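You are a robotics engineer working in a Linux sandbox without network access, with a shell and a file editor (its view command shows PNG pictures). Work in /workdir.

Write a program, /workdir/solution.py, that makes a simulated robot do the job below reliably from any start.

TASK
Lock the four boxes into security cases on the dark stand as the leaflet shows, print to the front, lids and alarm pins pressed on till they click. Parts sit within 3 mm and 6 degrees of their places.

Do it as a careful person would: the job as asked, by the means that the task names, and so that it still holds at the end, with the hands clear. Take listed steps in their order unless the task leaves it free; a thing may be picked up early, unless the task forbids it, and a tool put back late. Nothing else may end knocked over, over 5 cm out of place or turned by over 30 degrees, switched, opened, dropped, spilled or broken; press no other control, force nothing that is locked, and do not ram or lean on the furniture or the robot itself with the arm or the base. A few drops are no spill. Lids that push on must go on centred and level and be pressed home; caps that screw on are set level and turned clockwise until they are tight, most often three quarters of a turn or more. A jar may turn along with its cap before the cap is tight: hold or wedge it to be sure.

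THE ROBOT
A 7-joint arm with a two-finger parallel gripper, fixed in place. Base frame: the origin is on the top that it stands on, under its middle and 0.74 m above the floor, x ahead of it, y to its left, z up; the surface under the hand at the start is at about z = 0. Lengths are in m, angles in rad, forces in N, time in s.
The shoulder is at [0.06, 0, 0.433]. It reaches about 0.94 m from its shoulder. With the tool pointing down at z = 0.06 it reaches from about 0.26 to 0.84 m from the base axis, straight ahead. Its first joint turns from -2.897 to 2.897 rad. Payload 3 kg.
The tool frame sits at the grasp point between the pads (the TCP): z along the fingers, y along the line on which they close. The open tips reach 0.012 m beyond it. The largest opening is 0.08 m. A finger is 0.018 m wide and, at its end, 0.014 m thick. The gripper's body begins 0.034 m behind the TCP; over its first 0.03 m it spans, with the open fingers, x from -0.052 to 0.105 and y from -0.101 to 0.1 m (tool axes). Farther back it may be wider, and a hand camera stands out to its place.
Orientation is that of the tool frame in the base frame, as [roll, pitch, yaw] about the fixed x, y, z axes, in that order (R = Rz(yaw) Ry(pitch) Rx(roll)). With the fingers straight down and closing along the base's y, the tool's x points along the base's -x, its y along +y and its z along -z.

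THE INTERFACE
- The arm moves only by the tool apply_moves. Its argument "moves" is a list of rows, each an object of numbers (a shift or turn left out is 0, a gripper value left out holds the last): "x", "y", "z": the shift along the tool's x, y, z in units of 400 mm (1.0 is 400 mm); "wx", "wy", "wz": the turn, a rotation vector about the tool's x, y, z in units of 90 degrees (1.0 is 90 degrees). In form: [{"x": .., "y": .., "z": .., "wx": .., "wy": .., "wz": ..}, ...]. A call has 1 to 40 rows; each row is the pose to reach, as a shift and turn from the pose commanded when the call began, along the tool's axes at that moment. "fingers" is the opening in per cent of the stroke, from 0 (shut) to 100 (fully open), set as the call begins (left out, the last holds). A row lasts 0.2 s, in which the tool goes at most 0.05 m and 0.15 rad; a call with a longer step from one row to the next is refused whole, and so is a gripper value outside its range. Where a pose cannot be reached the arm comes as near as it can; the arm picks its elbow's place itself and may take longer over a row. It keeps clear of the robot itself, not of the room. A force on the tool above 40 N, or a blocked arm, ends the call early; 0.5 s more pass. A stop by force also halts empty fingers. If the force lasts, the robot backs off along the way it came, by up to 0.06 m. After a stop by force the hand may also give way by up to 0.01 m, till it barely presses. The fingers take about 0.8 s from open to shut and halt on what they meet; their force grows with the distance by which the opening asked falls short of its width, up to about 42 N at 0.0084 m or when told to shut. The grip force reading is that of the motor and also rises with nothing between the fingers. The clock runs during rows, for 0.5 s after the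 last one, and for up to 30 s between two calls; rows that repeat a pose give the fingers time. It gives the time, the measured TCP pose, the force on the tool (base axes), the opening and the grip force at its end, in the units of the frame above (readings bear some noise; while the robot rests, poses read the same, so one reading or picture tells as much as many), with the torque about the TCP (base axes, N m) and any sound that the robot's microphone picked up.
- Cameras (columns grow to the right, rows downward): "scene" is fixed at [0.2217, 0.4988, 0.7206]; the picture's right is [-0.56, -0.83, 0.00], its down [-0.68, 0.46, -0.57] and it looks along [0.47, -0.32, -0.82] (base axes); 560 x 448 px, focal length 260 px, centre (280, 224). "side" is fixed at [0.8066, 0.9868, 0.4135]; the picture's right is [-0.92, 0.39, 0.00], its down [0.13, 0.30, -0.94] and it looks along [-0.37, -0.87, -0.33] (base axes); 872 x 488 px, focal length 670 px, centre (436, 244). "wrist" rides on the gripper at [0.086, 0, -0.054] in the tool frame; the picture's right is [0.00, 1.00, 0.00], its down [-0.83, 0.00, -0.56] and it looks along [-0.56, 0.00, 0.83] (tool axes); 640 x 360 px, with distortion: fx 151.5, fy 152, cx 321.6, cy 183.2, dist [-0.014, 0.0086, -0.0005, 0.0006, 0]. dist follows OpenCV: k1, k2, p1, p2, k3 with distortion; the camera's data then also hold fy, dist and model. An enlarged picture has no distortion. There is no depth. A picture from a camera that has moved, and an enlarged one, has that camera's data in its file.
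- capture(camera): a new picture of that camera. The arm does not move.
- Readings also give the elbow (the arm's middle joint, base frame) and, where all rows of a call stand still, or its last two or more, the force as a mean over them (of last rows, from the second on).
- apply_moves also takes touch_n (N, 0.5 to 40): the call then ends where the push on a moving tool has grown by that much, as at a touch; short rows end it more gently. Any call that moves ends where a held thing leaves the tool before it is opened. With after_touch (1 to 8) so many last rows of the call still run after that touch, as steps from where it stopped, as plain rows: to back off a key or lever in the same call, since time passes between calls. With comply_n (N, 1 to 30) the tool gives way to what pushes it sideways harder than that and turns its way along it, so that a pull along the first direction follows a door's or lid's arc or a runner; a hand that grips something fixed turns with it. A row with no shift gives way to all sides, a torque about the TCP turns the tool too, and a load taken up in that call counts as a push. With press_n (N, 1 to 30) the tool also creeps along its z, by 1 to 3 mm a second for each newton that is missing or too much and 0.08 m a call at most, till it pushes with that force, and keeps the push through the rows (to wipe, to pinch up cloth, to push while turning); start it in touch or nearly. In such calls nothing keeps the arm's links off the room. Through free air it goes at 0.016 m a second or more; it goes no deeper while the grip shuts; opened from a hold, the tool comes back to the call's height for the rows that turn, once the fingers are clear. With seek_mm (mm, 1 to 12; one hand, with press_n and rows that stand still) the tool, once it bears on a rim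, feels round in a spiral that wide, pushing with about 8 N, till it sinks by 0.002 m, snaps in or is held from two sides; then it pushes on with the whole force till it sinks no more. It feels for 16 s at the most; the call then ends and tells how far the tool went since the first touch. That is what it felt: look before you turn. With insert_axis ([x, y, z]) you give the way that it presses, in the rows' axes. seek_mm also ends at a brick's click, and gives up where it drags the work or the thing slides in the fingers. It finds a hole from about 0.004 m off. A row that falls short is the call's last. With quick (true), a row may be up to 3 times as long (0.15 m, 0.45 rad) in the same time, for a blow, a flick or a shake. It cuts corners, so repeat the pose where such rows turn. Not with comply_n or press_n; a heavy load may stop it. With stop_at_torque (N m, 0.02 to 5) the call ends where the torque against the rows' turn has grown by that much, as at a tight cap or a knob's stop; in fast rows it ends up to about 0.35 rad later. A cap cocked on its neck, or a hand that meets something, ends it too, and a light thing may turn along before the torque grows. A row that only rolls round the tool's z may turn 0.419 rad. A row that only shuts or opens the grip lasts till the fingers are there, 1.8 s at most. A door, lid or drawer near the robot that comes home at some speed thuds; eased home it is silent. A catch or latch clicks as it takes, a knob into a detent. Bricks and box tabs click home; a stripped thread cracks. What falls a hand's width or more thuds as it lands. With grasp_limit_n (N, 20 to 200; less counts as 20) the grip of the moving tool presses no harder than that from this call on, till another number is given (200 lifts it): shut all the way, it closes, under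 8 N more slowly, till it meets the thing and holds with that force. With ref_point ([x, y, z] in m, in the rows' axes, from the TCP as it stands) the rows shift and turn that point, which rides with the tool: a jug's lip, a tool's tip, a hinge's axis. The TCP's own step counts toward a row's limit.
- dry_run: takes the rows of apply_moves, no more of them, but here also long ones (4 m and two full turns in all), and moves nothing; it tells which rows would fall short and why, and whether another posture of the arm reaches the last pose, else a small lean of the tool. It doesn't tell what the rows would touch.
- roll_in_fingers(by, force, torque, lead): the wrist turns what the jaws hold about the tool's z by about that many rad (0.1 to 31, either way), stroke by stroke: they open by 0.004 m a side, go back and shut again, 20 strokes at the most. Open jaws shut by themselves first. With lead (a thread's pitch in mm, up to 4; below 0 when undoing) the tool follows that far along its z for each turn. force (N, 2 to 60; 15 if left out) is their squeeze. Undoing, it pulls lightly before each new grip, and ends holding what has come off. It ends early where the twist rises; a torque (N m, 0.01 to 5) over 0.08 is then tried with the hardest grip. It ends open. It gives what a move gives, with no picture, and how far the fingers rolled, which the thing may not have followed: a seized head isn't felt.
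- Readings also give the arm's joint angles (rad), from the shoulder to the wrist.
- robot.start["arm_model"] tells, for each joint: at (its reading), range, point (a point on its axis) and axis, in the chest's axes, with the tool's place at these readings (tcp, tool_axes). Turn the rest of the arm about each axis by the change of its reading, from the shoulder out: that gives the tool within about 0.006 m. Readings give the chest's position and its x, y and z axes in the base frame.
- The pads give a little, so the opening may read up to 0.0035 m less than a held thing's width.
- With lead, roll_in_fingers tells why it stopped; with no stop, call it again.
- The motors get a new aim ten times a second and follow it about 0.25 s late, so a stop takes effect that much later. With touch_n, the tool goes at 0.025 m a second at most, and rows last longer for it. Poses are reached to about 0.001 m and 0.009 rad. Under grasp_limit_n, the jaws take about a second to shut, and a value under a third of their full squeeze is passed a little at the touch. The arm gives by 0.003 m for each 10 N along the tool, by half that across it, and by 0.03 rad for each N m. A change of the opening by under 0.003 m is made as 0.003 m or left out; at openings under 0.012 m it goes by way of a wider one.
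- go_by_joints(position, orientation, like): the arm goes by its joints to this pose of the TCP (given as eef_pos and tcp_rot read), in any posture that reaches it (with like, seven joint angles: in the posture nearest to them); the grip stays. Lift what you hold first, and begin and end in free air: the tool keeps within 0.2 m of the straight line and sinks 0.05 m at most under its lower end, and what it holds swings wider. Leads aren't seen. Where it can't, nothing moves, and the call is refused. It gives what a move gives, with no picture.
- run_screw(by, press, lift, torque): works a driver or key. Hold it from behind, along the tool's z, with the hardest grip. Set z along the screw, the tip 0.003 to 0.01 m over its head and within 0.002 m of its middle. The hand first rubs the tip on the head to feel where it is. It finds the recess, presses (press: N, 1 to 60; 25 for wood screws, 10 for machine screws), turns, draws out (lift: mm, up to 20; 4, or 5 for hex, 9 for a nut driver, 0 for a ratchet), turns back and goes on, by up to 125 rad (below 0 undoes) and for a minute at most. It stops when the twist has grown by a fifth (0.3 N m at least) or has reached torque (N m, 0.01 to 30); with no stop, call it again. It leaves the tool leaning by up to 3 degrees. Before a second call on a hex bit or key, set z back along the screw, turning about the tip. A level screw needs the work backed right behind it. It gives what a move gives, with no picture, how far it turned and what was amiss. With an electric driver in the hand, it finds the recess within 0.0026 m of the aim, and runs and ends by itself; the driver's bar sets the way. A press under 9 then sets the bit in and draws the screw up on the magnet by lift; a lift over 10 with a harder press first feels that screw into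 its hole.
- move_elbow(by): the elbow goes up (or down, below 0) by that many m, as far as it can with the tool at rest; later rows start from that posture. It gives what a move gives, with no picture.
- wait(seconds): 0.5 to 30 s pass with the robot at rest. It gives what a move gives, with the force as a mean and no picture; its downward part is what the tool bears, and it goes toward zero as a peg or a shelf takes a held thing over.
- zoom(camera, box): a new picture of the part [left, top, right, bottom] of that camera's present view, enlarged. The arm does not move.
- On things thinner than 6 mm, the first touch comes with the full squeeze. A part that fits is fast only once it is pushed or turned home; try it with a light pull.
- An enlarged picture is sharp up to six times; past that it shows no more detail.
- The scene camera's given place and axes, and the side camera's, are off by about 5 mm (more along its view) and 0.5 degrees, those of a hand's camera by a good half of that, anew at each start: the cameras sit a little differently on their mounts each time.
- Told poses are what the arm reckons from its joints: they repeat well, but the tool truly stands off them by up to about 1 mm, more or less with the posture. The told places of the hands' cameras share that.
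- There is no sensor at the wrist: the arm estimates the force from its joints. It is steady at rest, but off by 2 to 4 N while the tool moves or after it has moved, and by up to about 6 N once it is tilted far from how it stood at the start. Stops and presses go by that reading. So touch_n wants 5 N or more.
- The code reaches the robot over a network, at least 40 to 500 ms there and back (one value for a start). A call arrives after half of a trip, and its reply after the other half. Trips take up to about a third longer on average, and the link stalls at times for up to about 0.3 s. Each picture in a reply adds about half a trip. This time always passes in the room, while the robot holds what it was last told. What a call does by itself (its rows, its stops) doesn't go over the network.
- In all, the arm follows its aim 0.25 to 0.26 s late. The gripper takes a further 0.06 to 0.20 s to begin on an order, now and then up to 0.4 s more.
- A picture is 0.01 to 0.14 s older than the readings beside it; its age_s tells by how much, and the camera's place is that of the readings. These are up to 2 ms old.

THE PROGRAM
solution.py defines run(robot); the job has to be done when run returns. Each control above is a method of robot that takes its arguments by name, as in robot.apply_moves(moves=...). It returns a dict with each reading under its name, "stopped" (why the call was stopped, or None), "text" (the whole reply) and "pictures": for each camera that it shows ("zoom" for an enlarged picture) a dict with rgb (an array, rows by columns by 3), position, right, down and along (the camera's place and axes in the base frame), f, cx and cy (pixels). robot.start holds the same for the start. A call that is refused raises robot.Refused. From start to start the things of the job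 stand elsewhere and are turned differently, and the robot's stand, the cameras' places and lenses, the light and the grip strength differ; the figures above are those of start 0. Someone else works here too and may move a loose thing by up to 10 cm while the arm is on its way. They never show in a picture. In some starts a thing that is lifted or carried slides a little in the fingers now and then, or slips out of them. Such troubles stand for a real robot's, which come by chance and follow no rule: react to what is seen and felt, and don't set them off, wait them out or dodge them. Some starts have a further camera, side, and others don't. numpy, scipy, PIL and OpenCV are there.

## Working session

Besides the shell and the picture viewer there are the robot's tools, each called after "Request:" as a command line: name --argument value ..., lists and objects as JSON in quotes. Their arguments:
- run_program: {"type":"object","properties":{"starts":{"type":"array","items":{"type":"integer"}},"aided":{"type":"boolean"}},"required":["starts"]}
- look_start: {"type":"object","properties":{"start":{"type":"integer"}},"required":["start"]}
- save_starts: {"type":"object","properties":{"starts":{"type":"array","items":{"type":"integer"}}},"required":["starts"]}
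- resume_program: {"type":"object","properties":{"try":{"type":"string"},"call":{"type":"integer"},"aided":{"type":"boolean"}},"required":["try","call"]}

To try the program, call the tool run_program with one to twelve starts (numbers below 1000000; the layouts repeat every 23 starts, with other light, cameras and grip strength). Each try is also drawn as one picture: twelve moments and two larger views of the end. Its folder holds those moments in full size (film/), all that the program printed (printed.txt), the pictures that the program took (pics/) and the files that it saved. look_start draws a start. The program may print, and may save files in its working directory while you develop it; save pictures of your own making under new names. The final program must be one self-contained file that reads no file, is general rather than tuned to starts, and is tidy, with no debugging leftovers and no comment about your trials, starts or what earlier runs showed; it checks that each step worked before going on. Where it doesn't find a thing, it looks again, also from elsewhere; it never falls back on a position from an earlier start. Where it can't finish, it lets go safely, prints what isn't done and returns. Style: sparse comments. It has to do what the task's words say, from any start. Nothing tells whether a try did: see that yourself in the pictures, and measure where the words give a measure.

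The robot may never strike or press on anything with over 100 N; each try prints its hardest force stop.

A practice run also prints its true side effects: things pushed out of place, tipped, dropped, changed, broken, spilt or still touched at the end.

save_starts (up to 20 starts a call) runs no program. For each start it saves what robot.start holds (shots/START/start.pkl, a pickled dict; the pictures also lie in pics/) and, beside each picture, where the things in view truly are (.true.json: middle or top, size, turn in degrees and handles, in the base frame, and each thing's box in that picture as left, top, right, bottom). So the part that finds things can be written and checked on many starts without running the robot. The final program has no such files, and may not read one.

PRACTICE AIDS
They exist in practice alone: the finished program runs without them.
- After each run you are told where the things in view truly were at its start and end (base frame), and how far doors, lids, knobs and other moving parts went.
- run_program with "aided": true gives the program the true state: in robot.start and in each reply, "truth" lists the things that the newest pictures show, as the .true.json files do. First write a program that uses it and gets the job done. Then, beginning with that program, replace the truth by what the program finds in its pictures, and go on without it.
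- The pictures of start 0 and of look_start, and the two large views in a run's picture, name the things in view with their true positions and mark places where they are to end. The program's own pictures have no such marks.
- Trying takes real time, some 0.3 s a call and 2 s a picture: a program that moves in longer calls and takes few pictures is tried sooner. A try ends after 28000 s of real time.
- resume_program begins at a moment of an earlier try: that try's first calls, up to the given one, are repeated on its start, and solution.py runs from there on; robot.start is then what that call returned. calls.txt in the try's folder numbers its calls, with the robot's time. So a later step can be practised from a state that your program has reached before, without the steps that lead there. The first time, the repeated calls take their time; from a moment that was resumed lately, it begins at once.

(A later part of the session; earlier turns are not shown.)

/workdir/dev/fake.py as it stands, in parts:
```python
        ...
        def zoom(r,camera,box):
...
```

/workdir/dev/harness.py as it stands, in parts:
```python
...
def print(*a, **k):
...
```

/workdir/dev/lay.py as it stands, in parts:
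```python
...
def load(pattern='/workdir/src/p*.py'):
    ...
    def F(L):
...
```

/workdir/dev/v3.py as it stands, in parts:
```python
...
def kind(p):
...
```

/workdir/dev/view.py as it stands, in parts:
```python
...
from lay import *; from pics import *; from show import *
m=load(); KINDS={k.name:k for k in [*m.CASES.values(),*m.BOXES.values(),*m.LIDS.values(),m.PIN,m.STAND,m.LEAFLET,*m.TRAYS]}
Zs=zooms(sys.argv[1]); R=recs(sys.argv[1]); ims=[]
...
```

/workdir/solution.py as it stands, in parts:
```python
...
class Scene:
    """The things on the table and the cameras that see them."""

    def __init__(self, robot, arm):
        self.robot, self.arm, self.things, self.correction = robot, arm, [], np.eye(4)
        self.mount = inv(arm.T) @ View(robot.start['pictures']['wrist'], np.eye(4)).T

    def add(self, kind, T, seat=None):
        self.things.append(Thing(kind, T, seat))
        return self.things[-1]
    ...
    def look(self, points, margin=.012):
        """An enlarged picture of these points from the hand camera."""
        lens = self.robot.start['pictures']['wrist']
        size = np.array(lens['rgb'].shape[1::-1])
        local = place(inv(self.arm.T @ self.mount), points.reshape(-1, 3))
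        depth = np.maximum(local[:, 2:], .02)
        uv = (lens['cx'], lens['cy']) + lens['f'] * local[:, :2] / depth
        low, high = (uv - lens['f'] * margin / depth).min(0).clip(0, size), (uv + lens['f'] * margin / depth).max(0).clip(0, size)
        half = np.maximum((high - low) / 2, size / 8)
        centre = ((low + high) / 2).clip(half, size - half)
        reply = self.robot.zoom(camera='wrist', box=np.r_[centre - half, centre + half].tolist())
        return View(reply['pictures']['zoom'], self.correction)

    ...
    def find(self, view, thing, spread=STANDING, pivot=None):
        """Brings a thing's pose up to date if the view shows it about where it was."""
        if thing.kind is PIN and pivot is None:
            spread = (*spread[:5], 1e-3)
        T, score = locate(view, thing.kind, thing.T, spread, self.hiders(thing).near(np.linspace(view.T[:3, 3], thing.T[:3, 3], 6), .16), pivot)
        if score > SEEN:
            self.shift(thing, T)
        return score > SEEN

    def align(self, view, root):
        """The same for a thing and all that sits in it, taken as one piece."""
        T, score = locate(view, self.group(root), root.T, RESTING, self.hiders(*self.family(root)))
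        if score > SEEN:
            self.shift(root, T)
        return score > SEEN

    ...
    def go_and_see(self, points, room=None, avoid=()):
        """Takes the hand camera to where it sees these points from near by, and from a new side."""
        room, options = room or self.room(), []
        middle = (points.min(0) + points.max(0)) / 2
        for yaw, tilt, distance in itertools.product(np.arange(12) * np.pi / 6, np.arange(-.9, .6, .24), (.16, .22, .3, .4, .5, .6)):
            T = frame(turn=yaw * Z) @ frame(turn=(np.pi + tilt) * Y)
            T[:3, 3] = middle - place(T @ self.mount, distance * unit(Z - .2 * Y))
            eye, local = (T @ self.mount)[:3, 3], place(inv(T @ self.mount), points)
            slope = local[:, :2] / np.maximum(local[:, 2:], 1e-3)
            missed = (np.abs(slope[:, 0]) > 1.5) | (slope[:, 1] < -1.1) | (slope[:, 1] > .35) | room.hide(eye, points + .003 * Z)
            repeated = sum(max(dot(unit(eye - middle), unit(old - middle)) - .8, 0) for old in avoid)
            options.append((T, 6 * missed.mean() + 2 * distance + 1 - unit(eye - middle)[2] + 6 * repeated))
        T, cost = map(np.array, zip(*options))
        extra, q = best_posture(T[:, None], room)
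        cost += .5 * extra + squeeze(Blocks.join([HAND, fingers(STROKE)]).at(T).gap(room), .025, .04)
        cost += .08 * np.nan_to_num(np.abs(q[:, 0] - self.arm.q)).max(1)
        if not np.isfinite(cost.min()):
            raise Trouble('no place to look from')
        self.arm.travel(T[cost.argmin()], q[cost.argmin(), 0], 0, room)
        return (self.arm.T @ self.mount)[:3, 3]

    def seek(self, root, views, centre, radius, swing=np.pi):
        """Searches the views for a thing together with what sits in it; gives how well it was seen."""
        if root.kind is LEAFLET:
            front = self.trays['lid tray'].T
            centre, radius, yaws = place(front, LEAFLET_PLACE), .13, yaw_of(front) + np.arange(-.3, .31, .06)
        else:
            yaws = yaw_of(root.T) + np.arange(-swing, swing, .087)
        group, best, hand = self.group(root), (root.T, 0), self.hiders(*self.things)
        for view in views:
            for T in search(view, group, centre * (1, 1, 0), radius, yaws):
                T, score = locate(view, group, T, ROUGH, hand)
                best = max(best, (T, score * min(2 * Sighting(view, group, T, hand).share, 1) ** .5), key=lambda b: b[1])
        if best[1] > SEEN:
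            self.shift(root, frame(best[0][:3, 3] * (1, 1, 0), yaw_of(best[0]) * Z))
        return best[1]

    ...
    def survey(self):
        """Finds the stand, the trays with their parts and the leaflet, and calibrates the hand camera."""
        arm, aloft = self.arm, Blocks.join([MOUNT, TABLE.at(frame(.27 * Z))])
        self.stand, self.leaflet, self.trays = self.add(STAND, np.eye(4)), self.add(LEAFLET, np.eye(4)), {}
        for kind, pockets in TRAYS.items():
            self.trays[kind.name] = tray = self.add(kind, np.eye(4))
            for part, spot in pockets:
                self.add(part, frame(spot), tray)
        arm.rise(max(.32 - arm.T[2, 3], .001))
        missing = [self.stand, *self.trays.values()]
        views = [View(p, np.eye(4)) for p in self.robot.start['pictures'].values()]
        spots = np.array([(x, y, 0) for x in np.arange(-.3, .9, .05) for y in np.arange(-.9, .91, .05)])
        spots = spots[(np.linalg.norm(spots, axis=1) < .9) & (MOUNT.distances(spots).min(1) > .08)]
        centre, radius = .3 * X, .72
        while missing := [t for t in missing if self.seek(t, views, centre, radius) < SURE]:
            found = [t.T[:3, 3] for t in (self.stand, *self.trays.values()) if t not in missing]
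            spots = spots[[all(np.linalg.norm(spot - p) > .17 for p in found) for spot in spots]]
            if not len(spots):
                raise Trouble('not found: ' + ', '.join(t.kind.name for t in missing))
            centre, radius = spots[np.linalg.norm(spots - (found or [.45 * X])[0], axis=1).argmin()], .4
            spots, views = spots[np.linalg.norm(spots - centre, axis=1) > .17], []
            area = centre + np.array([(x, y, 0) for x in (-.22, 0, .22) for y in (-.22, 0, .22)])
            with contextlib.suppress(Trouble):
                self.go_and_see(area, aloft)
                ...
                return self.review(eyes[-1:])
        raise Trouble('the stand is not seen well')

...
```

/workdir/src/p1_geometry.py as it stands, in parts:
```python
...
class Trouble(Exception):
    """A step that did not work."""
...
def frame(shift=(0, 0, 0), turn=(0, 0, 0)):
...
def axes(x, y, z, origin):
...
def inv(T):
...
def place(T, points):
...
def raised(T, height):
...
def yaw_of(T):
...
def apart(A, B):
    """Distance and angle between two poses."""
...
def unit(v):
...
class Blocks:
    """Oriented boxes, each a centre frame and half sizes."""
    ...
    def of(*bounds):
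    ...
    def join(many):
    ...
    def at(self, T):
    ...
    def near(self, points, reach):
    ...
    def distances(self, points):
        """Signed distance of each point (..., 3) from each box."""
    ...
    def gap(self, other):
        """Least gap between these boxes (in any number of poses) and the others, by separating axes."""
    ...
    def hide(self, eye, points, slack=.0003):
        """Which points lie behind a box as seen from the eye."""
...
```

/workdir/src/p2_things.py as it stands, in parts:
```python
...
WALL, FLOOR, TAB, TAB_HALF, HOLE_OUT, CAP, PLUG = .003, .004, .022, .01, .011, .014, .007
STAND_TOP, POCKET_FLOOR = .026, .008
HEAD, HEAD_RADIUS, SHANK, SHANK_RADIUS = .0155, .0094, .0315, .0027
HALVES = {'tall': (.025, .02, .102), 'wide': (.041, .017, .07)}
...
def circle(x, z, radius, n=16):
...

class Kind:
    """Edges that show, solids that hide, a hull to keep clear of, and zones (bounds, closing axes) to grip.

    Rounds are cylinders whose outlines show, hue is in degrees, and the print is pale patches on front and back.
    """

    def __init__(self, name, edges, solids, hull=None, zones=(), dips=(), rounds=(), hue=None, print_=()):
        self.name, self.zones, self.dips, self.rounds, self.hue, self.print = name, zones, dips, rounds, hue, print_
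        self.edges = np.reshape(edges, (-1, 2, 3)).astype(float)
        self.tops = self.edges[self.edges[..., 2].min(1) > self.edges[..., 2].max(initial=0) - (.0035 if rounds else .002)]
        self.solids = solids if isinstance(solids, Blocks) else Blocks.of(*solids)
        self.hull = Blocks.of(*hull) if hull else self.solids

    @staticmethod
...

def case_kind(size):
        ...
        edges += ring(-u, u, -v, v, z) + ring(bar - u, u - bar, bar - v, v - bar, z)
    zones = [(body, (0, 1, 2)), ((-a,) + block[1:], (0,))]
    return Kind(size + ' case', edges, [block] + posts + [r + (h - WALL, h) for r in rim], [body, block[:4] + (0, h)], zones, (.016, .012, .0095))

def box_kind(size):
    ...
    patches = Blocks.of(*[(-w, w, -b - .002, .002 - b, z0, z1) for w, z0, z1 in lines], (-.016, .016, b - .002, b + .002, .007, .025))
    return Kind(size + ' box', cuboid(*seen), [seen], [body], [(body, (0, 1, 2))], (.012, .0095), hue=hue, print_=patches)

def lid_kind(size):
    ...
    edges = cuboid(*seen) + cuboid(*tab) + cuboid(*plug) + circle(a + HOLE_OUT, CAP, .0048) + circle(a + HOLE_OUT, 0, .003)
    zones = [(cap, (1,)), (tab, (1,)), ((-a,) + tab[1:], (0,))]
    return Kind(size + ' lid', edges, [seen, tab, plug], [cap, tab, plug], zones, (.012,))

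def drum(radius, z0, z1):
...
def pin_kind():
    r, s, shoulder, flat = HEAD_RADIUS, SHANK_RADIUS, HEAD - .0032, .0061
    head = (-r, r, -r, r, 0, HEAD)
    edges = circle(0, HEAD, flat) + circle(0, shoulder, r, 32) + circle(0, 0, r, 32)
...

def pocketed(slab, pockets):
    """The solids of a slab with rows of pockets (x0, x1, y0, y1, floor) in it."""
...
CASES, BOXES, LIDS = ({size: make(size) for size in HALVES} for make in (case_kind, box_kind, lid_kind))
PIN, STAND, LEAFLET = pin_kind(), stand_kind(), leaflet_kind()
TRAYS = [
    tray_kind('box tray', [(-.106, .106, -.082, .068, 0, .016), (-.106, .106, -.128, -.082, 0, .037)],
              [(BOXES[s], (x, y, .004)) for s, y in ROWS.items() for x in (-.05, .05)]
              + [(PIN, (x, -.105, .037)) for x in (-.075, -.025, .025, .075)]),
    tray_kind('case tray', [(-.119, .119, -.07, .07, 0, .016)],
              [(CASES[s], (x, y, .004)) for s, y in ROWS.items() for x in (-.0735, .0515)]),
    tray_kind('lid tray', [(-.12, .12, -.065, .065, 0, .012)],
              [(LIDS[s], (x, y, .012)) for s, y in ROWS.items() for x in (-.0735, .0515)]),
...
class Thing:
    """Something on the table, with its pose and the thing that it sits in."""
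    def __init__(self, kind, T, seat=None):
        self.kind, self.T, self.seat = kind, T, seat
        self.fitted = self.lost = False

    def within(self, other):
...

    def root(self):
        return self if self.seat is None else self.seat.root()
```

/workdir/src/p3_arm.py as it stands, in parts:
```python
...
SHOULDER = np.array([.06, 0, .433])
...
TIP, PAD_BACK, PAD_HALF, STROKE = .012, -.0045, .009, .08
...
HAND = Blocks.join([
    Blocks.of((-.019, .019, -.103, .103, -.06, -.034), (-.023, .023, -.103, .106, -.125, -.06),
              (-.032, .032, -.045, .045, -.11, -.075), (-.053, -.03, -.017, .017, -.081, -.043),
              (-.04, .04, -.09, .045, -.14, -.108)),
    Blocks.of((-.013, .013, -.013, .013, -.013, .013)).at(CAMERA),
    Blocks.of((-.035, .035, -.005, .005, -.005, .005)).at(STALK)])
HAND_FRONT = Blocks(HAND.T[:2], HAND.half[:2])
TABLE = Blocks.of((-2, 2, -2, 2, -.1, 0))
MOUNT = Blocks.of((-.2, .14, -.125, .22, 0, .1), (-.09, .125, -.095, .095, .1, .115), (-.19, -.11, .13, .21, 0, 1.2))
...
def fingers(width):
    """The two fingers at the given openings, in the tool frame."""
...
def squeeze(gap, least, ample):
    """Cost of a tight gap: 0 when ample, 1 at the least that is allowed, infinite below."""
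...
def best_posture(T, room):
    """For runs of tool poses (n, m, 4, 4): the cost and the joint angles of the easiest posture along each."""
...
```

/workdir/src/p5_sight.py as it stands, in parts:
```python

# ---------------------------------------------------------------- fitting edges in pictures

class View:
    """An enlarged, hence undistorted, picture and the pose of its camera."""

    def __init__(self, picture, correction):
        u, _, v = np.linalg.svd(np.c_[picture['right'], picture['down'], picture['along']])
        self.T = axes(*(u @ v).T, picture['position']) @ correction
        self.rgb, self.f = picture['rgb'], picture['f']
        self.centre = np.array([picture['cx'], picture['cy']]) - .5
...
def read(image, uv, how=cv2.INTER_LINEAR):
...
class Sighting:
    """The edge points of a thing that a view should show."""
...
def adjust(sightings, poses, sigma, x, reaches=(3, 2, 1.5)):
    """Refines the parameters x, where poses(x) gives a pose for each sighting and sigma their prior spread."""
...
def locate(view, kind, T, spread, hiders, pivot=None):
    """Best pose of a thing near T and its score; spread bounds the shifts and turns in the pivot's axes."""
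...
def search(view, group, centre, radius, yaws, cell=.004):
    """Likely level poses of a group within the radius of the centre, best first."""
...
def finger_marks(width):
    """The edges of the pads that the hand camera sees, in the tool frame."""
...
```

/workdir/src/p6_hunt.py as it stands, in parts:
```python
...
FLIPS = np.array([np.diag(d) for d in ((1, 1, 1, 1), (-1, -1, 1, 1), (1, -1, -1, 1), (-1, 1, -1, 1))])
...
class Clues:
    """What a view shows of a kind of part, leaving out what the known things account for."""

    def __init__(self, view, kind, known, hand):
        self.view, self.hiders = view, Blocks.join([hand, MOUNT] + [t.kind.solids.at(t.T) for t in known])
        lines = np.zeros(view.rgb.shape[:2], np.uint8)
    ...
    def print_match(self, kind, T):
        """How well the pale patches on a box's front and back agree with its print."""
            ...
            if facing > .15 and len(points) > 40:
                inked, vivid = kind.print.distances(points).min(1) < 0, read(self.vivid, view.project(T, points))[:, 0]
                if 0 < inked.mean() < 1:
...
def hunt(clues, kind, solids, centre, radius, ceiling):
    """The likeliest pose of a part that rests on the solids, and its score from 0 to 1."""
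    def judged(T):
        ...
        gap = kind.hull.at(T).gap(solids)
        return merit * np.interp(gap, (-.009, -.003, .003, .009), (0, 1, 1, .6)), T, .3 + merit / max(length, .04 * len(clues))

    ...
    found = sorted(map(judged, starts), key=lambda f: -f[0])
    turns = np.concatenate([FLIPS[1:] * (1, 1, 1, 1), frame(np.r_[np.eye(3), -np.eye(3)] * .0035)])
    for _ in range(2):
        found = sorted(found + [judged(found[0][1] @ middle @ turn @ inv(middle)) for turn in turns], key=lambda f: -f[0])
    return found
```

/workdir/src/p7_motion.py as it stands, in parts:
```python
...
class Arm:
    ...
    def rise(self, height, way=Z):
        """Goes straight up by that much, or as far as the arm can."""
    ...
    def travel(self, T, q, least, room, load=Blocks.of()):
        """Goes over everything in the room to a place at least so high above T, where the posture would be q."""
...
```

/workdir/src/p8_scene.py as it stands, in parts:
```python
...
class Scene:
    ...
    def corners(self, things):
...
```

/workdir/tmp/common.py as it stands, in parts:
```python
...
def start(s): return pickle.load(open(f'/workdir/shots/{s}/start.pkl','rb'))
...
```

View /workdir/tmp/a.png

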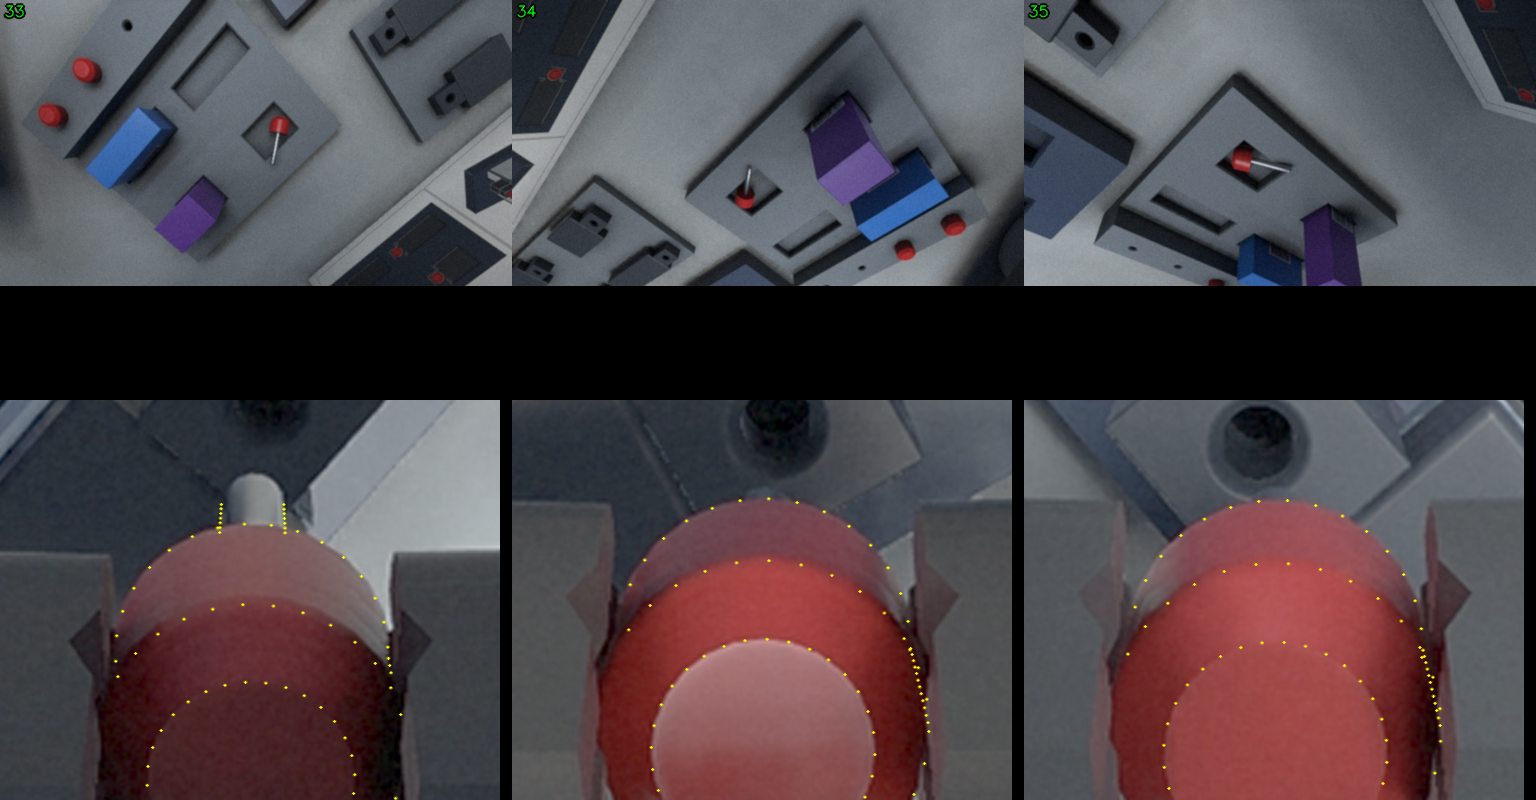

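```bash
cd /workdir/src
python3 - <<'E'
p='p2_things.py'; s=open(p).read()
s=s.replace("HEAD, HEAD_RADIUS, SHANK, SHANK_RADIUS = .0155, .0094, .0315, .0027","HEAD, HEAD_RADIUS, SHANK, SHANK_RADIUS = .0155, .0094, .0315, .0022")
a=s.index('class Kind:'); b=s.index('        self.edges = np.reshape')
s=s[:a]+'''class Kind:
    """A shape: edges that show, solids that hide, and a hull to keep clear of.

    Parts also have zones to grip (bounds, closing axes, depths of the fingertips), rests (directions that
    may point up when they are set down, best first), and some have rounds (cylinders whose outlines show),
    a hue in degrees, or pale patches of print.
    """

    def __init__(self, name, edges, solids, hull=None, zones=(), rests=(), rounds=(), hue=None, patches=None):
        self.name, self.zones, self.rests, self.rounds, self.hue, self.patches = name, zones, rests, rounds, hue, patches
'''+s[b:]
s=s.replace('''    zones = [(body, (0, 1, 2)), ((-a,) + block[1:], (0,))]
''','''    dips = (.016, .012, .0095)
    zones = [(body, (0, 1, 2), dips), ((-a,) + block[1:], (0,), dips)]
''').replace("[body, block[:4] + (0, h)], zones, (.016, .012, .0095))","[body, block], zones, (Z, X, Y, -Y))")
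s=s.replace("[(body, (0, 1, 2))], (.012, .0095), hue=hue, print_=patches)","[(body, (0, 1, 2), (.012, .0095))], (Z, X, -X, Y, -Y), hue=hue, patches=patches)")
s=s.replace("    zones = [(cap, (1,)), (tab, (1,)), ((-a,) + tab[1:], (0,))]\n","    zones = [(cap, (1,), (.012,)), (tab, (1,), (.012,)), ((-a,) + tab[1:], (0,), (.012,)), (plug[:5] + (CAP,), (2,), (.012,))]\n").replace("[cap, tab, plug], zones, (.012,))","[cap, tab, plug], zones, (Z, X))")
a=s.index("    head = (-r, r, -r, r, 0, HEAD)"); b=s.index('def pocketed')
s=s[:a]+'''    head, shank = (-r, r, -r, r, 0, HEAD), (-s, s, -s, s, -SHANK, 0)
    edges = circle(0, HEAD, flat) + circle(0, shoulder, r, 32) + circle(0, 0, r, 32)
    zones = [(head, (1,), (.0135, .016)), (head, (2,), (.0062,)), (shank[:5] + (-.002,), (1,), (.008, .004))]
    return Kind('pin', edges, Blocks.join(drum(r, 0, shoulder) + drum(flat, 0, HEAD)), [head, shank], zones, (X,),
                [(r, 0, shoulder), (s, .002 - SHANK, 0)], hue=0)


'''+s[b:]
s=s.replace("        self.fitted = self.lost = False\n","        self.fitted = self.lost = self.stray = False\n")
s=s.replace('''    def root(self):''','''    def middle(self):
        return place(self.T, self.kind.hull.T[0, :3, 3])

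    def root(self):''')
open(p,'w').write(s)

p='p6_hunt.py'; s=open(p).read()
s=s.replace("kind.print.distances","kind.patches.distances")
s=s.replace('''    def __init__(self, view, kind, known, hand):
        self.view, self.hiders = view, Blocks.join([hand, MOUNT] +''','''    def __init__(self, view, kind, known):
        self.view, self.hiders = view, Blocks.join([view.hand, MOUNT] +''')
s=s.replace("(-.009, -.003, .003, .009), (0, 1, 1, .6))","(-.011, -.004, .003, .009), (0, 1, 1, .6))")
s=s.replace('''    turns = np.concatenate([FLIPS[1:] * (1, 1, 1, 1), frame(np.r_[np.eye(3), -np.eye(3)] * .0035)])
    for _ in range(2):
        found = sorted(found + [judged(found[0][1] @ middle @ turn @ inv(middle)) for turn in turns], key=lambda f: -f[0])
    return found
''','''    changes = np.concatenate([FLIPS[1:], frame(np.r_[np.eye(3), -np.eye(3)] * .0035), frame(turn=np.r_[np.eye(3), -np.eye(3)] * .15)])
    for _ in range(2):
        found = sorted(found + [judged(T) for T in found[0][1] @ middle @ changes @ inv(middle)], key=lambda f: -f[0])
    return found
''')
open(p,'w').write(s)

p='p5_sight.py'; s=open(p).read()
s=s.replace('''    """An enlarged, hence undistorted, picture and the pose of its camera."""

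    def __init__(self, picture, correction):
''','''    """An enlarged, hence undistorted, picture, with the pose of its camera and where the hand was."""

    def __init__(self, picture, correction=np.eye(4), hand=Blocks.of()):
''').replace("self.rgb, self.f = picture['rgb'], picture['f']","self.rgb, self.f, self.hand = picture['rgb'], picture['f'], hand")
open(p,'w').write(s)
E
cat > p4_grips.py <<'E'


# ---------------------------------------------------------------- choosing a grip

def face_grips(kind, bounds, closing, dips, face):
    """Tool poses, widths and costs for fingers that reach over one face of a zone."""
    low, high = np.reshape(bounds, (3, 2)).T
    size, across, topmost = high - low, np.cross(closing, face), face[2] > .5
    room = max(np.abs(across) @ size / 2 - PAD_HALF, 0)
    offsets = np.linspace(-room, room, 2 * int(room / (.008 if topmost else .016) + .6) + 1) if room > .004 else [0]
    tilts = np.radians(np.arange(-56, 57, 7) if topmost else np.arange(-54, 55, 9))
    middle, width = (low + high) / 2 + face * size / 2, closing @ size
    for side, tilt, offset, dip in itertools.product((1, -1), tilts, offsets, dips):
        z, y = np.sin(tilt) * across - np.cos(tilt) * face, side * closing
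        tcp = middle + offset * across + (TIP * np.cos(tilt) + PAD_HALF * abs(np.sin(tilt)) - dip) * face
        x = np.cross(y, z)
        cost = ((dips[0] - dip) * 60 + max(width - .06, 0) * 40 + .3 * (not topmost)
                + (.15 * (1 - x[0]) if kind is not PIN else 1. * (dips[0] < .01)))
        yield axes(x, y, z, tcp), width, cost


class Grips:
    """Ways to set the hand on a part: tool poses in the part's frame, with width, opening and cost."""

    def __init__(self, kind, found, play):
        self.kind = kind
        self.T, self.width, self.cost = (np.array(column) for column in zip(*found))
        self.opening = np.minimum(self.width + play, STROKE)

    @staticmethod
    def holding(kind):
        faces = (Z, X, -Z) if kind is PIN else (Z, X, Y, -X, -Y, -Z)
        found = [grip for bounds, closings, dips in kind.zones for k in closings for face in faces
                 if not face[k] and bounds[2 * k + 1] - bounds[2 * k] < STROKE - .006
                 for grip in face_grips(kind, bounds, np.eye(3)[k], dips, face)]
        T, width, _ = (np.array(column) for column in zip(*found))
        own = np.minimum(fingers(width + .002).at(T).gap(kind.hull) + .004, HAND.at(T).gap(kind.hull))
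        return Grips(kind, itertools.compress(found, own > .004), .012)

    @staticmethod
    def pressing(kind):
        """Shut fingertips on the middle of the part's top."""
        top, found = 2 * kind.hull.half[0, 2] * Z, []
        for yaw, tilt in itertools.product(np.arange(24) * np.pi / 12, np.radians(np.arange(-42, 43, 7))):
            T = frame(turn=yaw * Z) @ frame(turn=(np.pi + tilt) * Y)
            T[:3, 3] = top - place(T, np.array([PAD_HALF * np.sign(round(-T[2, 0], 3)), 0, TIP]))
            found.append((T, 0, 0))
        return Grips(kind, found, 0)

    def rate(self, T, rise, room, most, handicap=0, count=3000):
        """For each grip that costs under the most: its cost on the part at T, the tool's pose and the posture."""
        spins = 1 if self.kind is not PIN else 18 if most < 1.5 and T[2, 2] > .99 else 40
        tools = (T @ frame(turn=np.outer(np.arange(spins), 2 * np.pi / spins * Z)))[None] @ self.T[:, None]
        tilt = np.arccos(np.clip(-tools[..., 2, 2], -1, 1))
        lever = np.cross(tools[..., :3, 3] - place(T, self.kind.hull.T[0, :3, 3]), tools[..., :3, 1])[..., 2]
        cost = (tilt ** 2 + (lever / .05) ** 2 + 3 * np.maximum(-tools[..., 2, 0] - .3, 0)) / 2 + squeeze(1.15 - tilt, 0, .15)
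        prior, q = (self.cost + handicap)[:, None] + cost, np.zeros(cost.shape + (7,))
        for stage in ('hand', 'arm'):
            tried = cost + prior < most
            tried &= cost + prior <= np.sort(cost + prior, None)[:count * (4 if stage == 'hand' else 1)][-1]
            cost[~tried] = np.inf
            if tried.any() and stage == 'hand':
                cost[tried] += hand_cost(tools[tried], self.opening[tried.nonzero()[0]], room)
            elif tried.any():
                extra, run = best_posture(raised(tools[tried][:, None], np.array([0, rise])), room)
                cost[tried], q[tried] = cost[tried] + extra, run[:, 0]
        best = np.arange(len(cost)), cost.argmin(1)
        return cost[best], tools[best], q[best]


def hand_cost(T, opening, room):
    """Cost of the hand's nearness to the room, for tool poses T."""
    body = HAND.at(T).gap(room.near(T[..., :3, 3], .19))
    tips = fingers(opening + 0 * body).at(T).gap(room.near(T[..., :3, 3], .08))
    return squeeze(body, .003, .012) + .3 * squeeze(tips, .0008, .0015)
E
cd ..; cat > /tmp/x.py <<'E'
import sys; sys.path.insert(0,'/workdir/dev')
from lay import *; import time
m=load('/workdir/src/p[1-6]*.py')
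for k in [*m.CASES.values(),*m.BOXES.values(),*m.LIDS.values(),m.PIN]:
    t0=time.time(); g=m.Grips.holding(k); print(k.name,len(g.T),round(time.time()-t0,1), k.hull.T[0,:3,3])
g=m.Grips.pressing(m.PIN); F=m.fingers(0*g.width).at(g.T); print(np.array([m.Blocks(t,F.half).corners()[:,2].min() for t in F.T[:13]]).round(4))
E
python3 /tmp/x.py
```

```text
tall case 2832 0.3 [0.    0.    0.051]
wide case 3018 0.2 [0.    0.    0.035]
tall box 1832 0.1 [0.     0.     0.0445]
wide box 2188 0.1 [0.     0.     0.0285]
tall lid 758 0.1 [0.    0.    0.007]
wide lid 760 0.1 [0.    0.    0.007]
pin 262 0.0 [0.      0.      0.00775]
[0.0155 0.0155 0.0155 0.0155 0.0155 0.0155 0.0155 0.0155 0.0155 0.0155
 0.0155 0.0155 0.0155]
```

```bash
cd /workdir/src
python3 - <<'E'
p='p4_grips.py'; s=open(p).read()
a=s.index("        for stage in ('hand', 'arm'):"); b=s.index("        best = np.arange(len(cost))")
s=s[:a]+'''
        def cheapest(n):
            cost[(cost + prior >= most) | (cost + prior > np.sort(cost + prior, None)[:n][-1])] = np.inf
            return np.isfinite(cost)

        if (tried := cheapest(4 * count)).any():
            cost[tried] += hand_cost(tools[tried], self.opening[tried.nonzero()[0]], room)
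        if (tried := cheapest(count)).any():
            extra, run = best_posture(raised(tools[tried][:, None], np.array([0, rise])), room)
            overhung = np.isinf(hand_cost(raised(tools[tried], .025), self.opening[tried.nonzero()[0]], room))
            cost[tried], q[tried] = np.where(overhung, np.inf, cost[tried] + extra), run[:, 0]
'''+s[b:]
open(p,'w').write(s)

p='p6_hunt.py'; s=open(p).read()
s=s.replace('''    return found
''','''    return found[0][1:]
''')
s+='''

def right_way_up(clues, kind, T):
    """Of the poses in which a box has the same outline, the one that its print shows; and whether that is plain."""
    middle = kind.hull.T[0]
    poses = T @ middle @ FLIPS @ inv(middle)
    matches = np.array([sum(c.print_match(kind, P) for c in clues) for P in poses])
    second, best = np.sort(matches)[-2:]
    return poses[matches.argmax()], best > max(1.6 * second, second + .3, .4)
'''
open(p,'w').write(s)
E
cat > p8_scene.py <<'E'


# ---------------------------------------------------------------- what is where

# How far a thing may be from where it is thought to be: shifts and turns in its own axes, or the tool's.
STANDING = (.007, .007, .0008, .004, .004, .1)
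LYING = (.004, .004, .002, .02, .02, .06)
HELD = (.011, .0006, .011, .012, .28, .012)
SEATED = (.002, .002, .001, .004, .004, .03)
PLACED = (.003, .003, .008, .05, .05, .05)
RESTING = (.007, .007, .0015, .002, .002, .014)
ROUGH = (.012, .012, .004, .01, .01, .08)
LEAFLET_PLACE = np.array([.1, .1, 0])
SEEN, SURE = .5, .62


def square(centre, half, height=0):
    return np.array([(centre[0] + x, centre[1] + y, height) for x in (-half, 0, half) for y in (-half, 0, half)])


class Scene:
    """The things on the table and the cameras that see them."""

    def __init__(self, robot, arm):
        self.robot, self.arm, self.things, self.correction = robot, arm, [], np.eye(4)
        self.mount = inv(arm.T) @ View(robot.start['pictures']['wrist']).T

    def add(self, kind, T, seat=None):
        self.things.append(Thing(kind, T, seat))
        return self.things[-1]

    def shift(self, thing, T):
        change = T @ inv(thing.T)
        for other in self.family(thing):
            other.T = change @ other.T

    def lose(self, part):
        for thing in self.family(part):
            thing.lost, thing.fitted, thing.seat = True, False, None

    def known(self, *without):
        return [t for t in self.things if t not in without and not t.lost]

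    def room(self, *without):
        return Blocks.join([TABLE, MOUNT] + [t.kind.hull.at(t.T) for t in self.known(*without)])

    def hiders(self, view, *without):
        return Blocks.join([view.hand] + [t.kind.solids.at(t.T) for t in self.known(*without)])

    def family(self, root):
        return [t for t in self.things if t.within(root)]

    def group(self, root):
        return Kind.group([(t.kind, inv(root.T) @ t.T) for t in self.family(root)])

    def corners(self, things):
        return np.concatenate([t.kind.hull.at(t.T).corners() for t in things])

    def free_spots(self):
        """A few bare places on the table, among the things and in easy reach."""
        spots = np.array([(x, y, 0) for x in np.arange(-.3, .8, .02) for y in np.arange(-.8, .8, .02)])
        standing = Blocks.join([MOUNT] + [t.kind.hull.at(t.T) for t in self.known()])
        flat = Blocks(standing.T, standing.half)
        border = cv2.convexHull(standing.corners()[:, :2].astype(np.float32))
        inset = np.array([cv2.pointPolygonTest(border, spot[:2].tolist(), True) for spot in spots])
        space = np.min([flat.distances(spots + z * Z).min(1) for z in (.005, .06, .12, .2)], 0)
        cost = (squeeze(inset, .04, .07) + 2 * squeeze(space, .035, .13) + (np.linalg.norm(spots - SHOULDER * X, axis=1) / .15 - 3.1) ** 2
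                + np.linalg.norm(spots - self.stand.T[:3, 3], axis=1))
        chosen = []
        while len(chosen) < 3 and np.isfinite(cost.min()):
            chosen.append(spots[cost.argmin()])
            cost[np.linalg.norm(spots - chosen[-1], axis=1) < .1] = np.inf
        return chosen

    def look(self, points, margin=.012):
        """An enlarged picture of these points from the hand camera."""
        arm, lens = self.arm, self.robot.start['pictures']['wrist']
        size = np.array(lens['rgb'].shape[1::-1])
        local = place(inv(arm.T @ self.mount), points.reshape(-1, 3))
        depth = np.maximum(local[:, 2:], .02)
        uv = (lens['cx'], lens['cy']) + lens['f'] * local[:, :2] / depth
        low, high = (uv - lens['f'] * margin / depth).min(0).clip(0, size), (uv + lens['f'] * margin / depth).max(0).clip(0, size)
        half = np.maximum((high - low) / 2, size / 8)
        centre = ((low + high) / 2).clip(half, size - half)
        reply = self.robot.zoom(camera='wrist', box=np.r_[centre - half, centre + half].tolist())
        return View(reply['pictures']['zoom'], self.correction, Blocks.join([fingers(arm.width), HAND_FRONT]).at(arm.T))

    def look_at(self, thing):
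        return self.look(self.corners([thing]))

    def go_and_see(self, points, room, earlier=(), facing=0 * Z):
        """Takes the hand camera to where it sees these points from near by, and from another side than the earlier views."""
        options, middle = [], (points.min(0) + points.max(0)) / 2
        for yaw, tilt, distance in itertools.product(np.arange(12) * np.pi / 6, np.arange(-.9, .6, .24), (.16, .22, .3, .4, .5, .6)):
            T = frame(turn=yaw * Z) @ frame(turn=(np.pi + tilt) * Y)
            T[:3, 3] = middle - place(T @ self.mount, distance * unit(Z - .2 * Y))
            camera = T @ self.mount
            local, side = place(inv(camera), points), unit(camera[:3, 3] - middle)
            slope = local[:, :2] / np.maximum(local[:, 2:], 1e-3)
            missed = (np.abs(slope[:, 0]) > 1.5) | (slope[:, 1] < -1.1) | (slope[:, 1] > .35) | room.hide(camera[:3, 3], points + .003 * Z)
            repeated = sum(6 * max(side @ unit(v.T[:3, 3] - middle) - .8, 0) + .4 * max(1.6 - apart(v.T, camera)[1], 0) for v in earlier)
            options.append((T, 6 * missed.mean() + 2 * distance - side[2] - 2 * abs(side @ facing) + repeated))
        T, cost = map(np.array, zip(*options))
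        extra, q = best_posture(T[:, None], room)
        cost += .5 * extra + squeeze(Blocks.join([HAND, fingers(STROKE)]).at(T).gap(room), .025, .04)
        cost += .08 * np.nan_to_num(np.abs(q[:, 0] - self.arm.q)).max(1)
        for k in cost.argsort()[:min(np.isfinite(cost).sum(), 3)]:
            with contextlib.suppress(Trouble):
                return self.arm.travel(T[k], q[k, 0], 0, room)
        raise Trouble('no place to look from')

    def find(self, view, thing, spread=STANDING, pivot=None):
        """Brings a thing's pose up to date if the view shows it about where it was."""
        if pivot is None and thing.T[2, 2] < .995:
            spread, pivot = LYING, frame(thing.middle())
        elif pivot is None and thing.kind is PIN:
            spread = (*spread[:5], 1e-3)
        hiders = self.hiders(view, thing).near(np.linspace(view.T[:3, 3], thing.T[:3, 3], 6), .16)
        T, score = locate(view, thing.kind, thing.T, spread, hiders, pivot)
        if score > SEEN:
            self.shift(thing, T)
        return score > SEEN

    def align(self, views, root):
        """The same for a thing and all that sits in it, taken as one piece."""
        group, family = self.group(root), self.family(root)
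        T, score = max((locate(v, group, root.T, RESTING, self.hiders(v, *family)) for v in views), key=lambda f: f[1])
        if score > SEEN and len(views) > 1:
            sightings = [s for v in views if (s := Sighting(v, group, T, self.hiders(v, *family))).share]
            x = adjust(sightings, lambda x: [T @ frame(x[:3], x[3:])] * len(sightings), np.array(RESTING) / 2, np.zeros(6))
            T = T @ frame(x[:3], x[3:])
        if score > SEEN:
            self.shift(root, T)
        return score > SEEN

    def calibrate(self, views):
        """Finds how the hand camera sits on its mount, from the fingers and from views of the level stand."""
        marks, tool, nothing, far = finger_marks(self.arm.width), self.arm.T, Blocks.of(), views[-1]
        near = self.look(place(tool, marks.edges))
        pads = locate(near, marks, tool, (.008, .008, .008, .001, .001, .001), nothing)[0]
        first = inv(near.T) @ tool @ inv(pads) @ near.T
        seen = locate(far, STAND, self.stand.T, (.016, .016, .012, .02, .02, .06), self.hiders(far, self.stand))[0]
        level = far.T @ first @ inv(far.T) @ seen
        level = frame(level[:3, 3] * (1, 1, 0), yaw_of(level) * Z)
        sightings = [Sighting(near, marks, pads, nothing)] + [Sighting(v, STAND, seen, self.hiders(v, self.stand)) for v in views]
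        if not all(s.share for s in sightings):
            return False

        def poses(x):
            undo, stand = inv(frame(x[:3], x[3:6])), level @ frame(x[6:9], x[9:12])
            placed = [tool, *frame(x[12:].reshape(-1, 3)) @ stand]
            return [s.view.T @ undo @ inv(s.view.T) @ T for s, T in zip(sightings, placed)]

        sigma = np.array([.004] * 3 + [.007] * 3 + [.005, .005, .0007, .0007, .0007, .02] + [.0004] * 3 * len(views))
        x = adjust(sightings, poses, sigma, np.r_[first[:3, 3], 0 * sigma[3:]], (9, 7, 5, 3, 2, 1.5, 1.5))
        if min(s.score(T) for s, T in zip(sightings, poses(x))) < SEEN:
            return False
        change = frame(x[:3], x[3:6])
        self.correction, self.stand.T = self.correction @ change, level @ frame(x[6:9], x[9:12])
        for view in views:
            view.T = view.T @ change
        return True

    def seek(self, root, views, centre, radius, swing=np.pi):
        """Searches the views for a thing together with what sits in it; gives how well it was seen."""
        if root.kind is LEAFLET:
            front = self.trays['lid tray'].T
            centre, radius, yaws = place(front, LEAFLET_PLACE), .13, yaw_of(front) + np.arange(-.3, .31, .06)
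        else:
            yaws = yaw_of(root.T) + np.arange(-swing, swing, .087)
        group, best = self.group(root), (root.T, 0)
        for view in views:
            for T in search(view, group, centre * (1, 1, 0), radius, yaws):
                T, score = locate(view, group, T, ROUGH, view.hand)
                best = max(best, (T, score * min(2 * Sighting(view, group, T, view.hand).share, 1) ** .5), key=lambda b: b[1])
        if best[1] > SEEN:
            self.shift(root, frame(best[0][:3, 3] * (1, 1, 0), yaw_of(best[0]) * Z))
        return best[1]

    def survey(self):
        """Finds the stand, the trays with their parts and the leaflet, and calibrates the hand camera."""
        arm, aloft = self.arm, Blocks.join([MOUNT, TABLE.at(frame(.27 * Z))])
        self.stand, self.leaflet, self.trays = self.add(STAND, np.eye(4)), self.add(LEAFLET, np.eye(4)), {}
        for kind in TRAYS:
            self.trays[kind.name] = tray = self.add(kind, np.eye(4))
            for part, spot in kind.parts:
                self.add(part, frame(spot), tray)
        arm.rise(max(.32 - arm.T[2, 3], .001))
        missing, views = [self.stand, *self.trays.values()], [View(p) for p in self.robot.start['pictures'].values()]
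        spots = np.array([(x, y, 0) for x in np.arange(-.3, .9, .05) for y in np.arange(-.9, .91, .05)])
        spots = spots[(np.linalg.norm(spots, axis=1) < .9) & (MOUNT.distances(spots).min(1) > .08)]
        centre, radius = .3 * X, .72
        while missing := [t for t in missing if self.seek(t, views, centre, radius) < SURE]:
            found = [t.T[:3, 3] for t in (self.stand, *self.trays.values()) if t not in missing]
            spots = spots[[all(np.linalg.norm(spot - p) > .17 for p in found) for spot in spots]]
            if not len(spots):
                raise Trouble('not found: ' + ', '.join(t.kind.name for t in missing))
            centre, radius = spots[np.linalg.norm(spots - (found or [.45 * X])[0], axis=1).argmin()], .4
            spots, views = spots[np.linalg.norm(spots - centre, axis=1) > .17], []
            with contextlib.suppress(Trouble):
                self.go_and_see(square(centre, .22), aloft)
                views = [self.look(square(centre, .22), .1)]
        tried, good, self.leaflet.T = [], [], self.trays['lid tray'].T @ frame(LEAFLET_PLACE)
        while len(good) < 2 and len(tried) < 5:
            self.go_and_see(self.corners(self.known(self.leaflet) if good else [self.stand]), aloft, tried)
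            tried.append(self.look(self.corners([self.stand]), .05))
            if self.seek(self.stand, tried[-1:], self.stand.T[:3, 3], .12) > SEEN and self.calibrate(good + tried[-1:]):
                good.append(tried[-1])
        if not good:
            raise Trouble('the stand is not seen well')
        self.review(self.known(), aloft, tried[-1:])

    def review(self, things, room=None, views=()):
        """Looks at these things again, from other sides if need be; parts that are not in their places count as lost."""
        views, todo = list(views), list(things)
        for attempt in range(3):
            if attempt or not views:
                self.go_and_see(self.corners([t for t in todo if t.kind is not LEAFLET] or todo), room or self.room(), views)
            for root in [t for t in self.known() if t.seat is None and any(u.within(t) for u in todo)]:
                family = self.family(root)
                view = self.look(self.corners(family), .1 if root.kind is LEAFLET else .03)
                if root in todo and not root.kind.zones:
                    if self.seek(root, [view], root.T[:3, 3], .03, .2) < SURE:
                        wide = self.look(self.corners(family), .13)
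                        if self.seek(root, [wide], root.T[:3, 3], .13, .8) < SEEN:
                            continue
                        view = self.look(self.corners(family), .03)
                    todo.remove(root)
                todo = [t for t in todo if not (t in family and (t.fitted or self.find(view, t)))]
            views.append(view)
            if not todo:
                break
        for thing in todo:
            if thing.kind.zones and not thing.fitted:
                self.lose(thing)

    def headroom(self, centre, reach):
        """The room with a block over the place where a lost part may lie, and the height of the things there."""
        corners, hand = self.corners(self.known(self.leaflet)), Blocks.join([HAND, fingers(self.arm.width)]).at(self.arm.T)
        tallest = corners[np.linalg.norm((corners - centre)[:, :2], axis=1) < reach, 2].max(initial=0)
        height = min(max(tallest + .03, .135), hand.corners()[:, 2].min() - .02)
        return Blocks.join([self.room(), Blocks.of((-reach, reach, -reach, reach, 0, height)).at(frame(centre * (1, 1, 0)))]), tallest

    def track_down(self, part):
        """Searches for a lost part round the place where it last was, and then farther and farther out."""
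        arm, last = self.arm, part.middle()
        arm.rise(max(.2 - arm.T[2, 3], .02))
        turns = np.arange(6) * np.pi / 3
        around = np.c_[np.cos(turns), np.sin(turns), 0 * turns]
        for centre in [last, *sorted(last + .28 * around, key=lambda c: np.linalg.norm(c - self.stand.T[:3, 3]))]:
            with contextlib.suppress(Trouble):
                if self.search_round(part, centre):
                    part.lost, part.stray = False, True
                    return
        raise Trouble(f'the {part.kind.name} is not found')

    def search_round(self, part, centre, radius=.19):
        kind, views = part.kind, []
        room, tallest = self.headroom(centre, radius)
        for _ in range(3):
            self.go_and_see(square(centre, .11, .02), room, views)
            views.append(self.look(square(centre, .14, .02), .04))
        for root in [self.stand, *self.trays.values()]:
            if np.linalg.norm(root.T[:3, 3] - centre) < radius + .13:
                self.align(views, root)
        solids = Blocks.join([TABLE, MOUNT] + [t.kind.solids.at(t.T) for t in self.known()])
        for ceiling in (.045, tallest + .008)[:1 + int(tallest > .04)]:
            T, score = hunt([Clues(v, kind, self.known()) for v in views], kind, solids, centre, radius, ceiling)
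            if score > .42 and self.confirm(part, T, room, solids):
                return True
        return False

    def confirm(self, part, T, room, solids):
        """Looks at a likely pose of a lost part from close by, from up to four sides, till it is certain."""
        kind, views, clues, plain = part.kind, [], [], True
        for count in range(4):
            points = kind.hull.at(T).corners()
            self.go_and_see(raised_points(points), room, views, T[:3, 1] * (not plain))
            views.append(self.look(points, .03))
            clues.append(Clues(views[-1], kind, self.known()))
            if count:
                middle = place(T, kind.hull.T[0, :3, 3])
                T, score = hunt(clues, kind, solids, middle, .025, points[:, 2].min() + .015)
                if score < SEEN:
                    return False
                if kind.patches:
                    T, plain = right_way_up(clues, kind, T)
                if plain:
                    break
        part.T = T
        return True
E
python3 - <<'E'
p='/workdir/src/p8_scene.py'; s=open(p).read()
s=s.replace("        flat = Blocks(standing.T, standing.half)\n","").replace("flat.distances","standing.distances")
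s=s.replace('''earlier=(), facing=0 * Z):''','''earlier=(), facing=0 * Z):''').replace("raised_points(points)","points")
s=s.replace('''        options, middle = [], (points.min(0) + points.max(0)) / 2
''','''        options, middle, hiders = [], (points.min(0) + points.max(0)) / 2, self.room(*[t for t in self.things if not t.T[:3, 3].any()])
''').replace("room.hide(camera[:3, 3], points + .003 * Z)","hiders.hide(camera[:3, 3], points + .003 * Z)")
open(p,'w').write(s)
E
```

```text
(no output)
```

```bash
cd /workdir; python3 - <<'E'
p='/workdir/src/p8_scene.py'; s=open(p).read()
s=s.replace("self.room(*[t for t in self.things if not t.T[:3, 3].any()])","self.room()")
open(p,'w').write(s)
E
grep -n 'lid' runs/009_start10/log.txt | cut -c1-170 | head -30; grep -B2 'not where' runs/009_start10/log.txt | grep -o 'see\[[0-9]*\]' | tr '\n' ' '
```

```text
29:  see[None] lid tray 0.53 [ -7.9  -1.5   0.6   0.3  -0.8 -14.6] f282 [605.1  46.2   0.6] -141.0
30:  see[None] lid tray 0.37 [-1.7  0.3 -0.2 -0.2 -0.  -5.7] f282 [606.5  47.1  -0.2] 39.0
31:  see[None] lid tray 0.35 [ -4.7  -3.9   0.5  -0.1  -0.9 -44.8] f282 [452.6 166.1   0.5] -137.7
32:  see[None] lid tray 0.36 [  1.8   6.1   0.6   0.2   0.4 -21.7] f152 [610.5  58.2   0.6] -141.4
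33:  see[None] lid tray 0.35 [ 0.6  1.7  0.3 -0.3 -0.1  6.7] f152 [292.7 -41.6   0.3] -134.8
34:  see[None] lid tray 0.34 [-2.6 -0.1  0.3  0.5  0.9 46.2] f152 [290.2 -41.9   0.3] 47.0
35:  see[None] lid tray 0.48 [-1.5 -1.9 -2.  -1.1  0.6 40.8] f670 [451.9 170.4  -2. ] -137.8
36:  see[None] lid tray 0.27 [-3.6 -3.  -0.1 -1.4 -0.5 -8.1] f670 [ 635.3 -235.4   -0.1] 93.7
37:  see[None] lid tray 0.30 [ 0.3 -3.1  0.2 -0.7  1.5 -8.5] f670 [ 632.9 -252.5    0.2] -85.8
42:  see[1] lid tray 0.33 [  1.6  -1.4  -1.2  -0.   -1.  -58.2] f211 [302.1 -11.8  -1.2] 45.7
43:  see[1] lid tray 0.32 [-0.  -3.1 -0.9 -0.2 -0.6  1.1] f211 [458.  174.5  -0.9] -141.4
44:  see[1] lid tray 0.28 [ -0.8  -7.2  -0.5  -0.4   0.2 -56.4] f211 [291.2 -10.7  -0.5] -134.8
46:  see[2] lid tray 0.61 [-0.7 -0.5 -0.   0.4 -1.4  4.6] f212 [612.3  60.8  -0. ] -141.2
47:  see[2] lid tray 0.33 [ -2.6   2.1   0.1   0.5  -0.3 -40.2] f212 [463.4 168.3   0.1] -138.8
48:  see[2] lid tray 0.29 [ 6.3  0.2 -0.4  0.4  0.6 -2.2] f212 [616.8  64.1  -0.4] 38.9
50:  see[3] lid tray 0.73 [ 2.2 -2.7  0.6  1.6 -0.8  7.5] f193 [610.6  58.8   0.6] -141.4
51:  see[3] lid tray 0.25 [ -0.1   1.3   0.1  -0.7   0.1 -54.5] f193 [613.2  59.    0.1] 35.6
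52:  see[3] lid tray 0.25 [-2.2 -3.9 -0.6  0.  -0.1 62. ] f193 [614.1  46.4  -0.6] -148.2
80:  see[11] lid tray 0.58 [ 0.1 -0.2 -1.3 -0.4  1.2 35.8] f490 [610.4  58.9  -1.3] -140.8
81:  see[11] lid tray 0.23 [ 10.7  -9.1   1.2   1.3  -0.5 -92.1] f490 [568.7  85.2   1.2] -138.2
82:  see[11] lid tray 0.11 [-3.2  2.6  0.5  0.1 -0.1 -0.3] f490 [614.6  38.    0.5] -152.8
83:  see[12] lid tray 0.56 [ 0.1 -1.   0.5 -0.1 -0.4 17. ] f300 [609.7  59.6   0.5] -140.8
84:  see[12] lid tray 0.18 [ -3.8   3.4  -0.9  -0.2   0.3 -45.1] f300 [579.5  95.5  -0.9] -134.4
85:  see[12] lid tray 0.17 [  3.3  -3.9   0.3   0.1   0.2 -44.9] f300 [709.3 -49.4   0.3] -129.4
86:  see[13] wide lid 0.60 [ 0.5  0.7  0.1 -0.1 -0.  -0.3] f489 [641.5 136.2  12.1] -140.8
87:  see[13] wide lid 0.63 [ 0.2  0.7  0.1 -0.1  0.1 -0.2] f489 [544.8  57.5  12.1] -140.8
88:  see[13] tall lid 0.64 [-0.1  0.4  0.   0.1 -0.  -0.6] f489 [692.3  74.9  12. ] -140.8
89:  see[13] tall lid 0.66 [-0.4  0.4 -0.   0.1  0.  -0.8] f489 [595.6  -4.   12. ] -140.9
90:pick tall lid cost 0.64 tcp [11.  0. 14.] x [ 0. -1. -0.] ASIDE
92:  see[14] tall lid 0.47 [-1.9 -1.1 -0.5  0.7  0.1 -1.3] f602 [693.1  76.9  11.5] -140.9
see[14] see[15] 
```

```bash
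cd /workdir/dev; python3 - <<'E'
import re
s=open('view.py').read().replace("*m.TRAYS]}","*m.TRAYS]}")
E
python3 view.py 009_start10 14 14r 15 13; grep -n 'see\[1[45]\]' ../runs/009_start10/log.txt | cut -c1-150
```

```text
92:  see[14] tall lid 0.47 [-1.9 -1.1 -0.5  0.7  0.1 -1.3] f602 [693.1  76.9  11.5] -140.9
98:  see[15] wide lid 0.39 [-1.8 -0.1 -0.5  0.  -0.1 -1.8] f377 [642.9 137.4  11.6] -140.9
```

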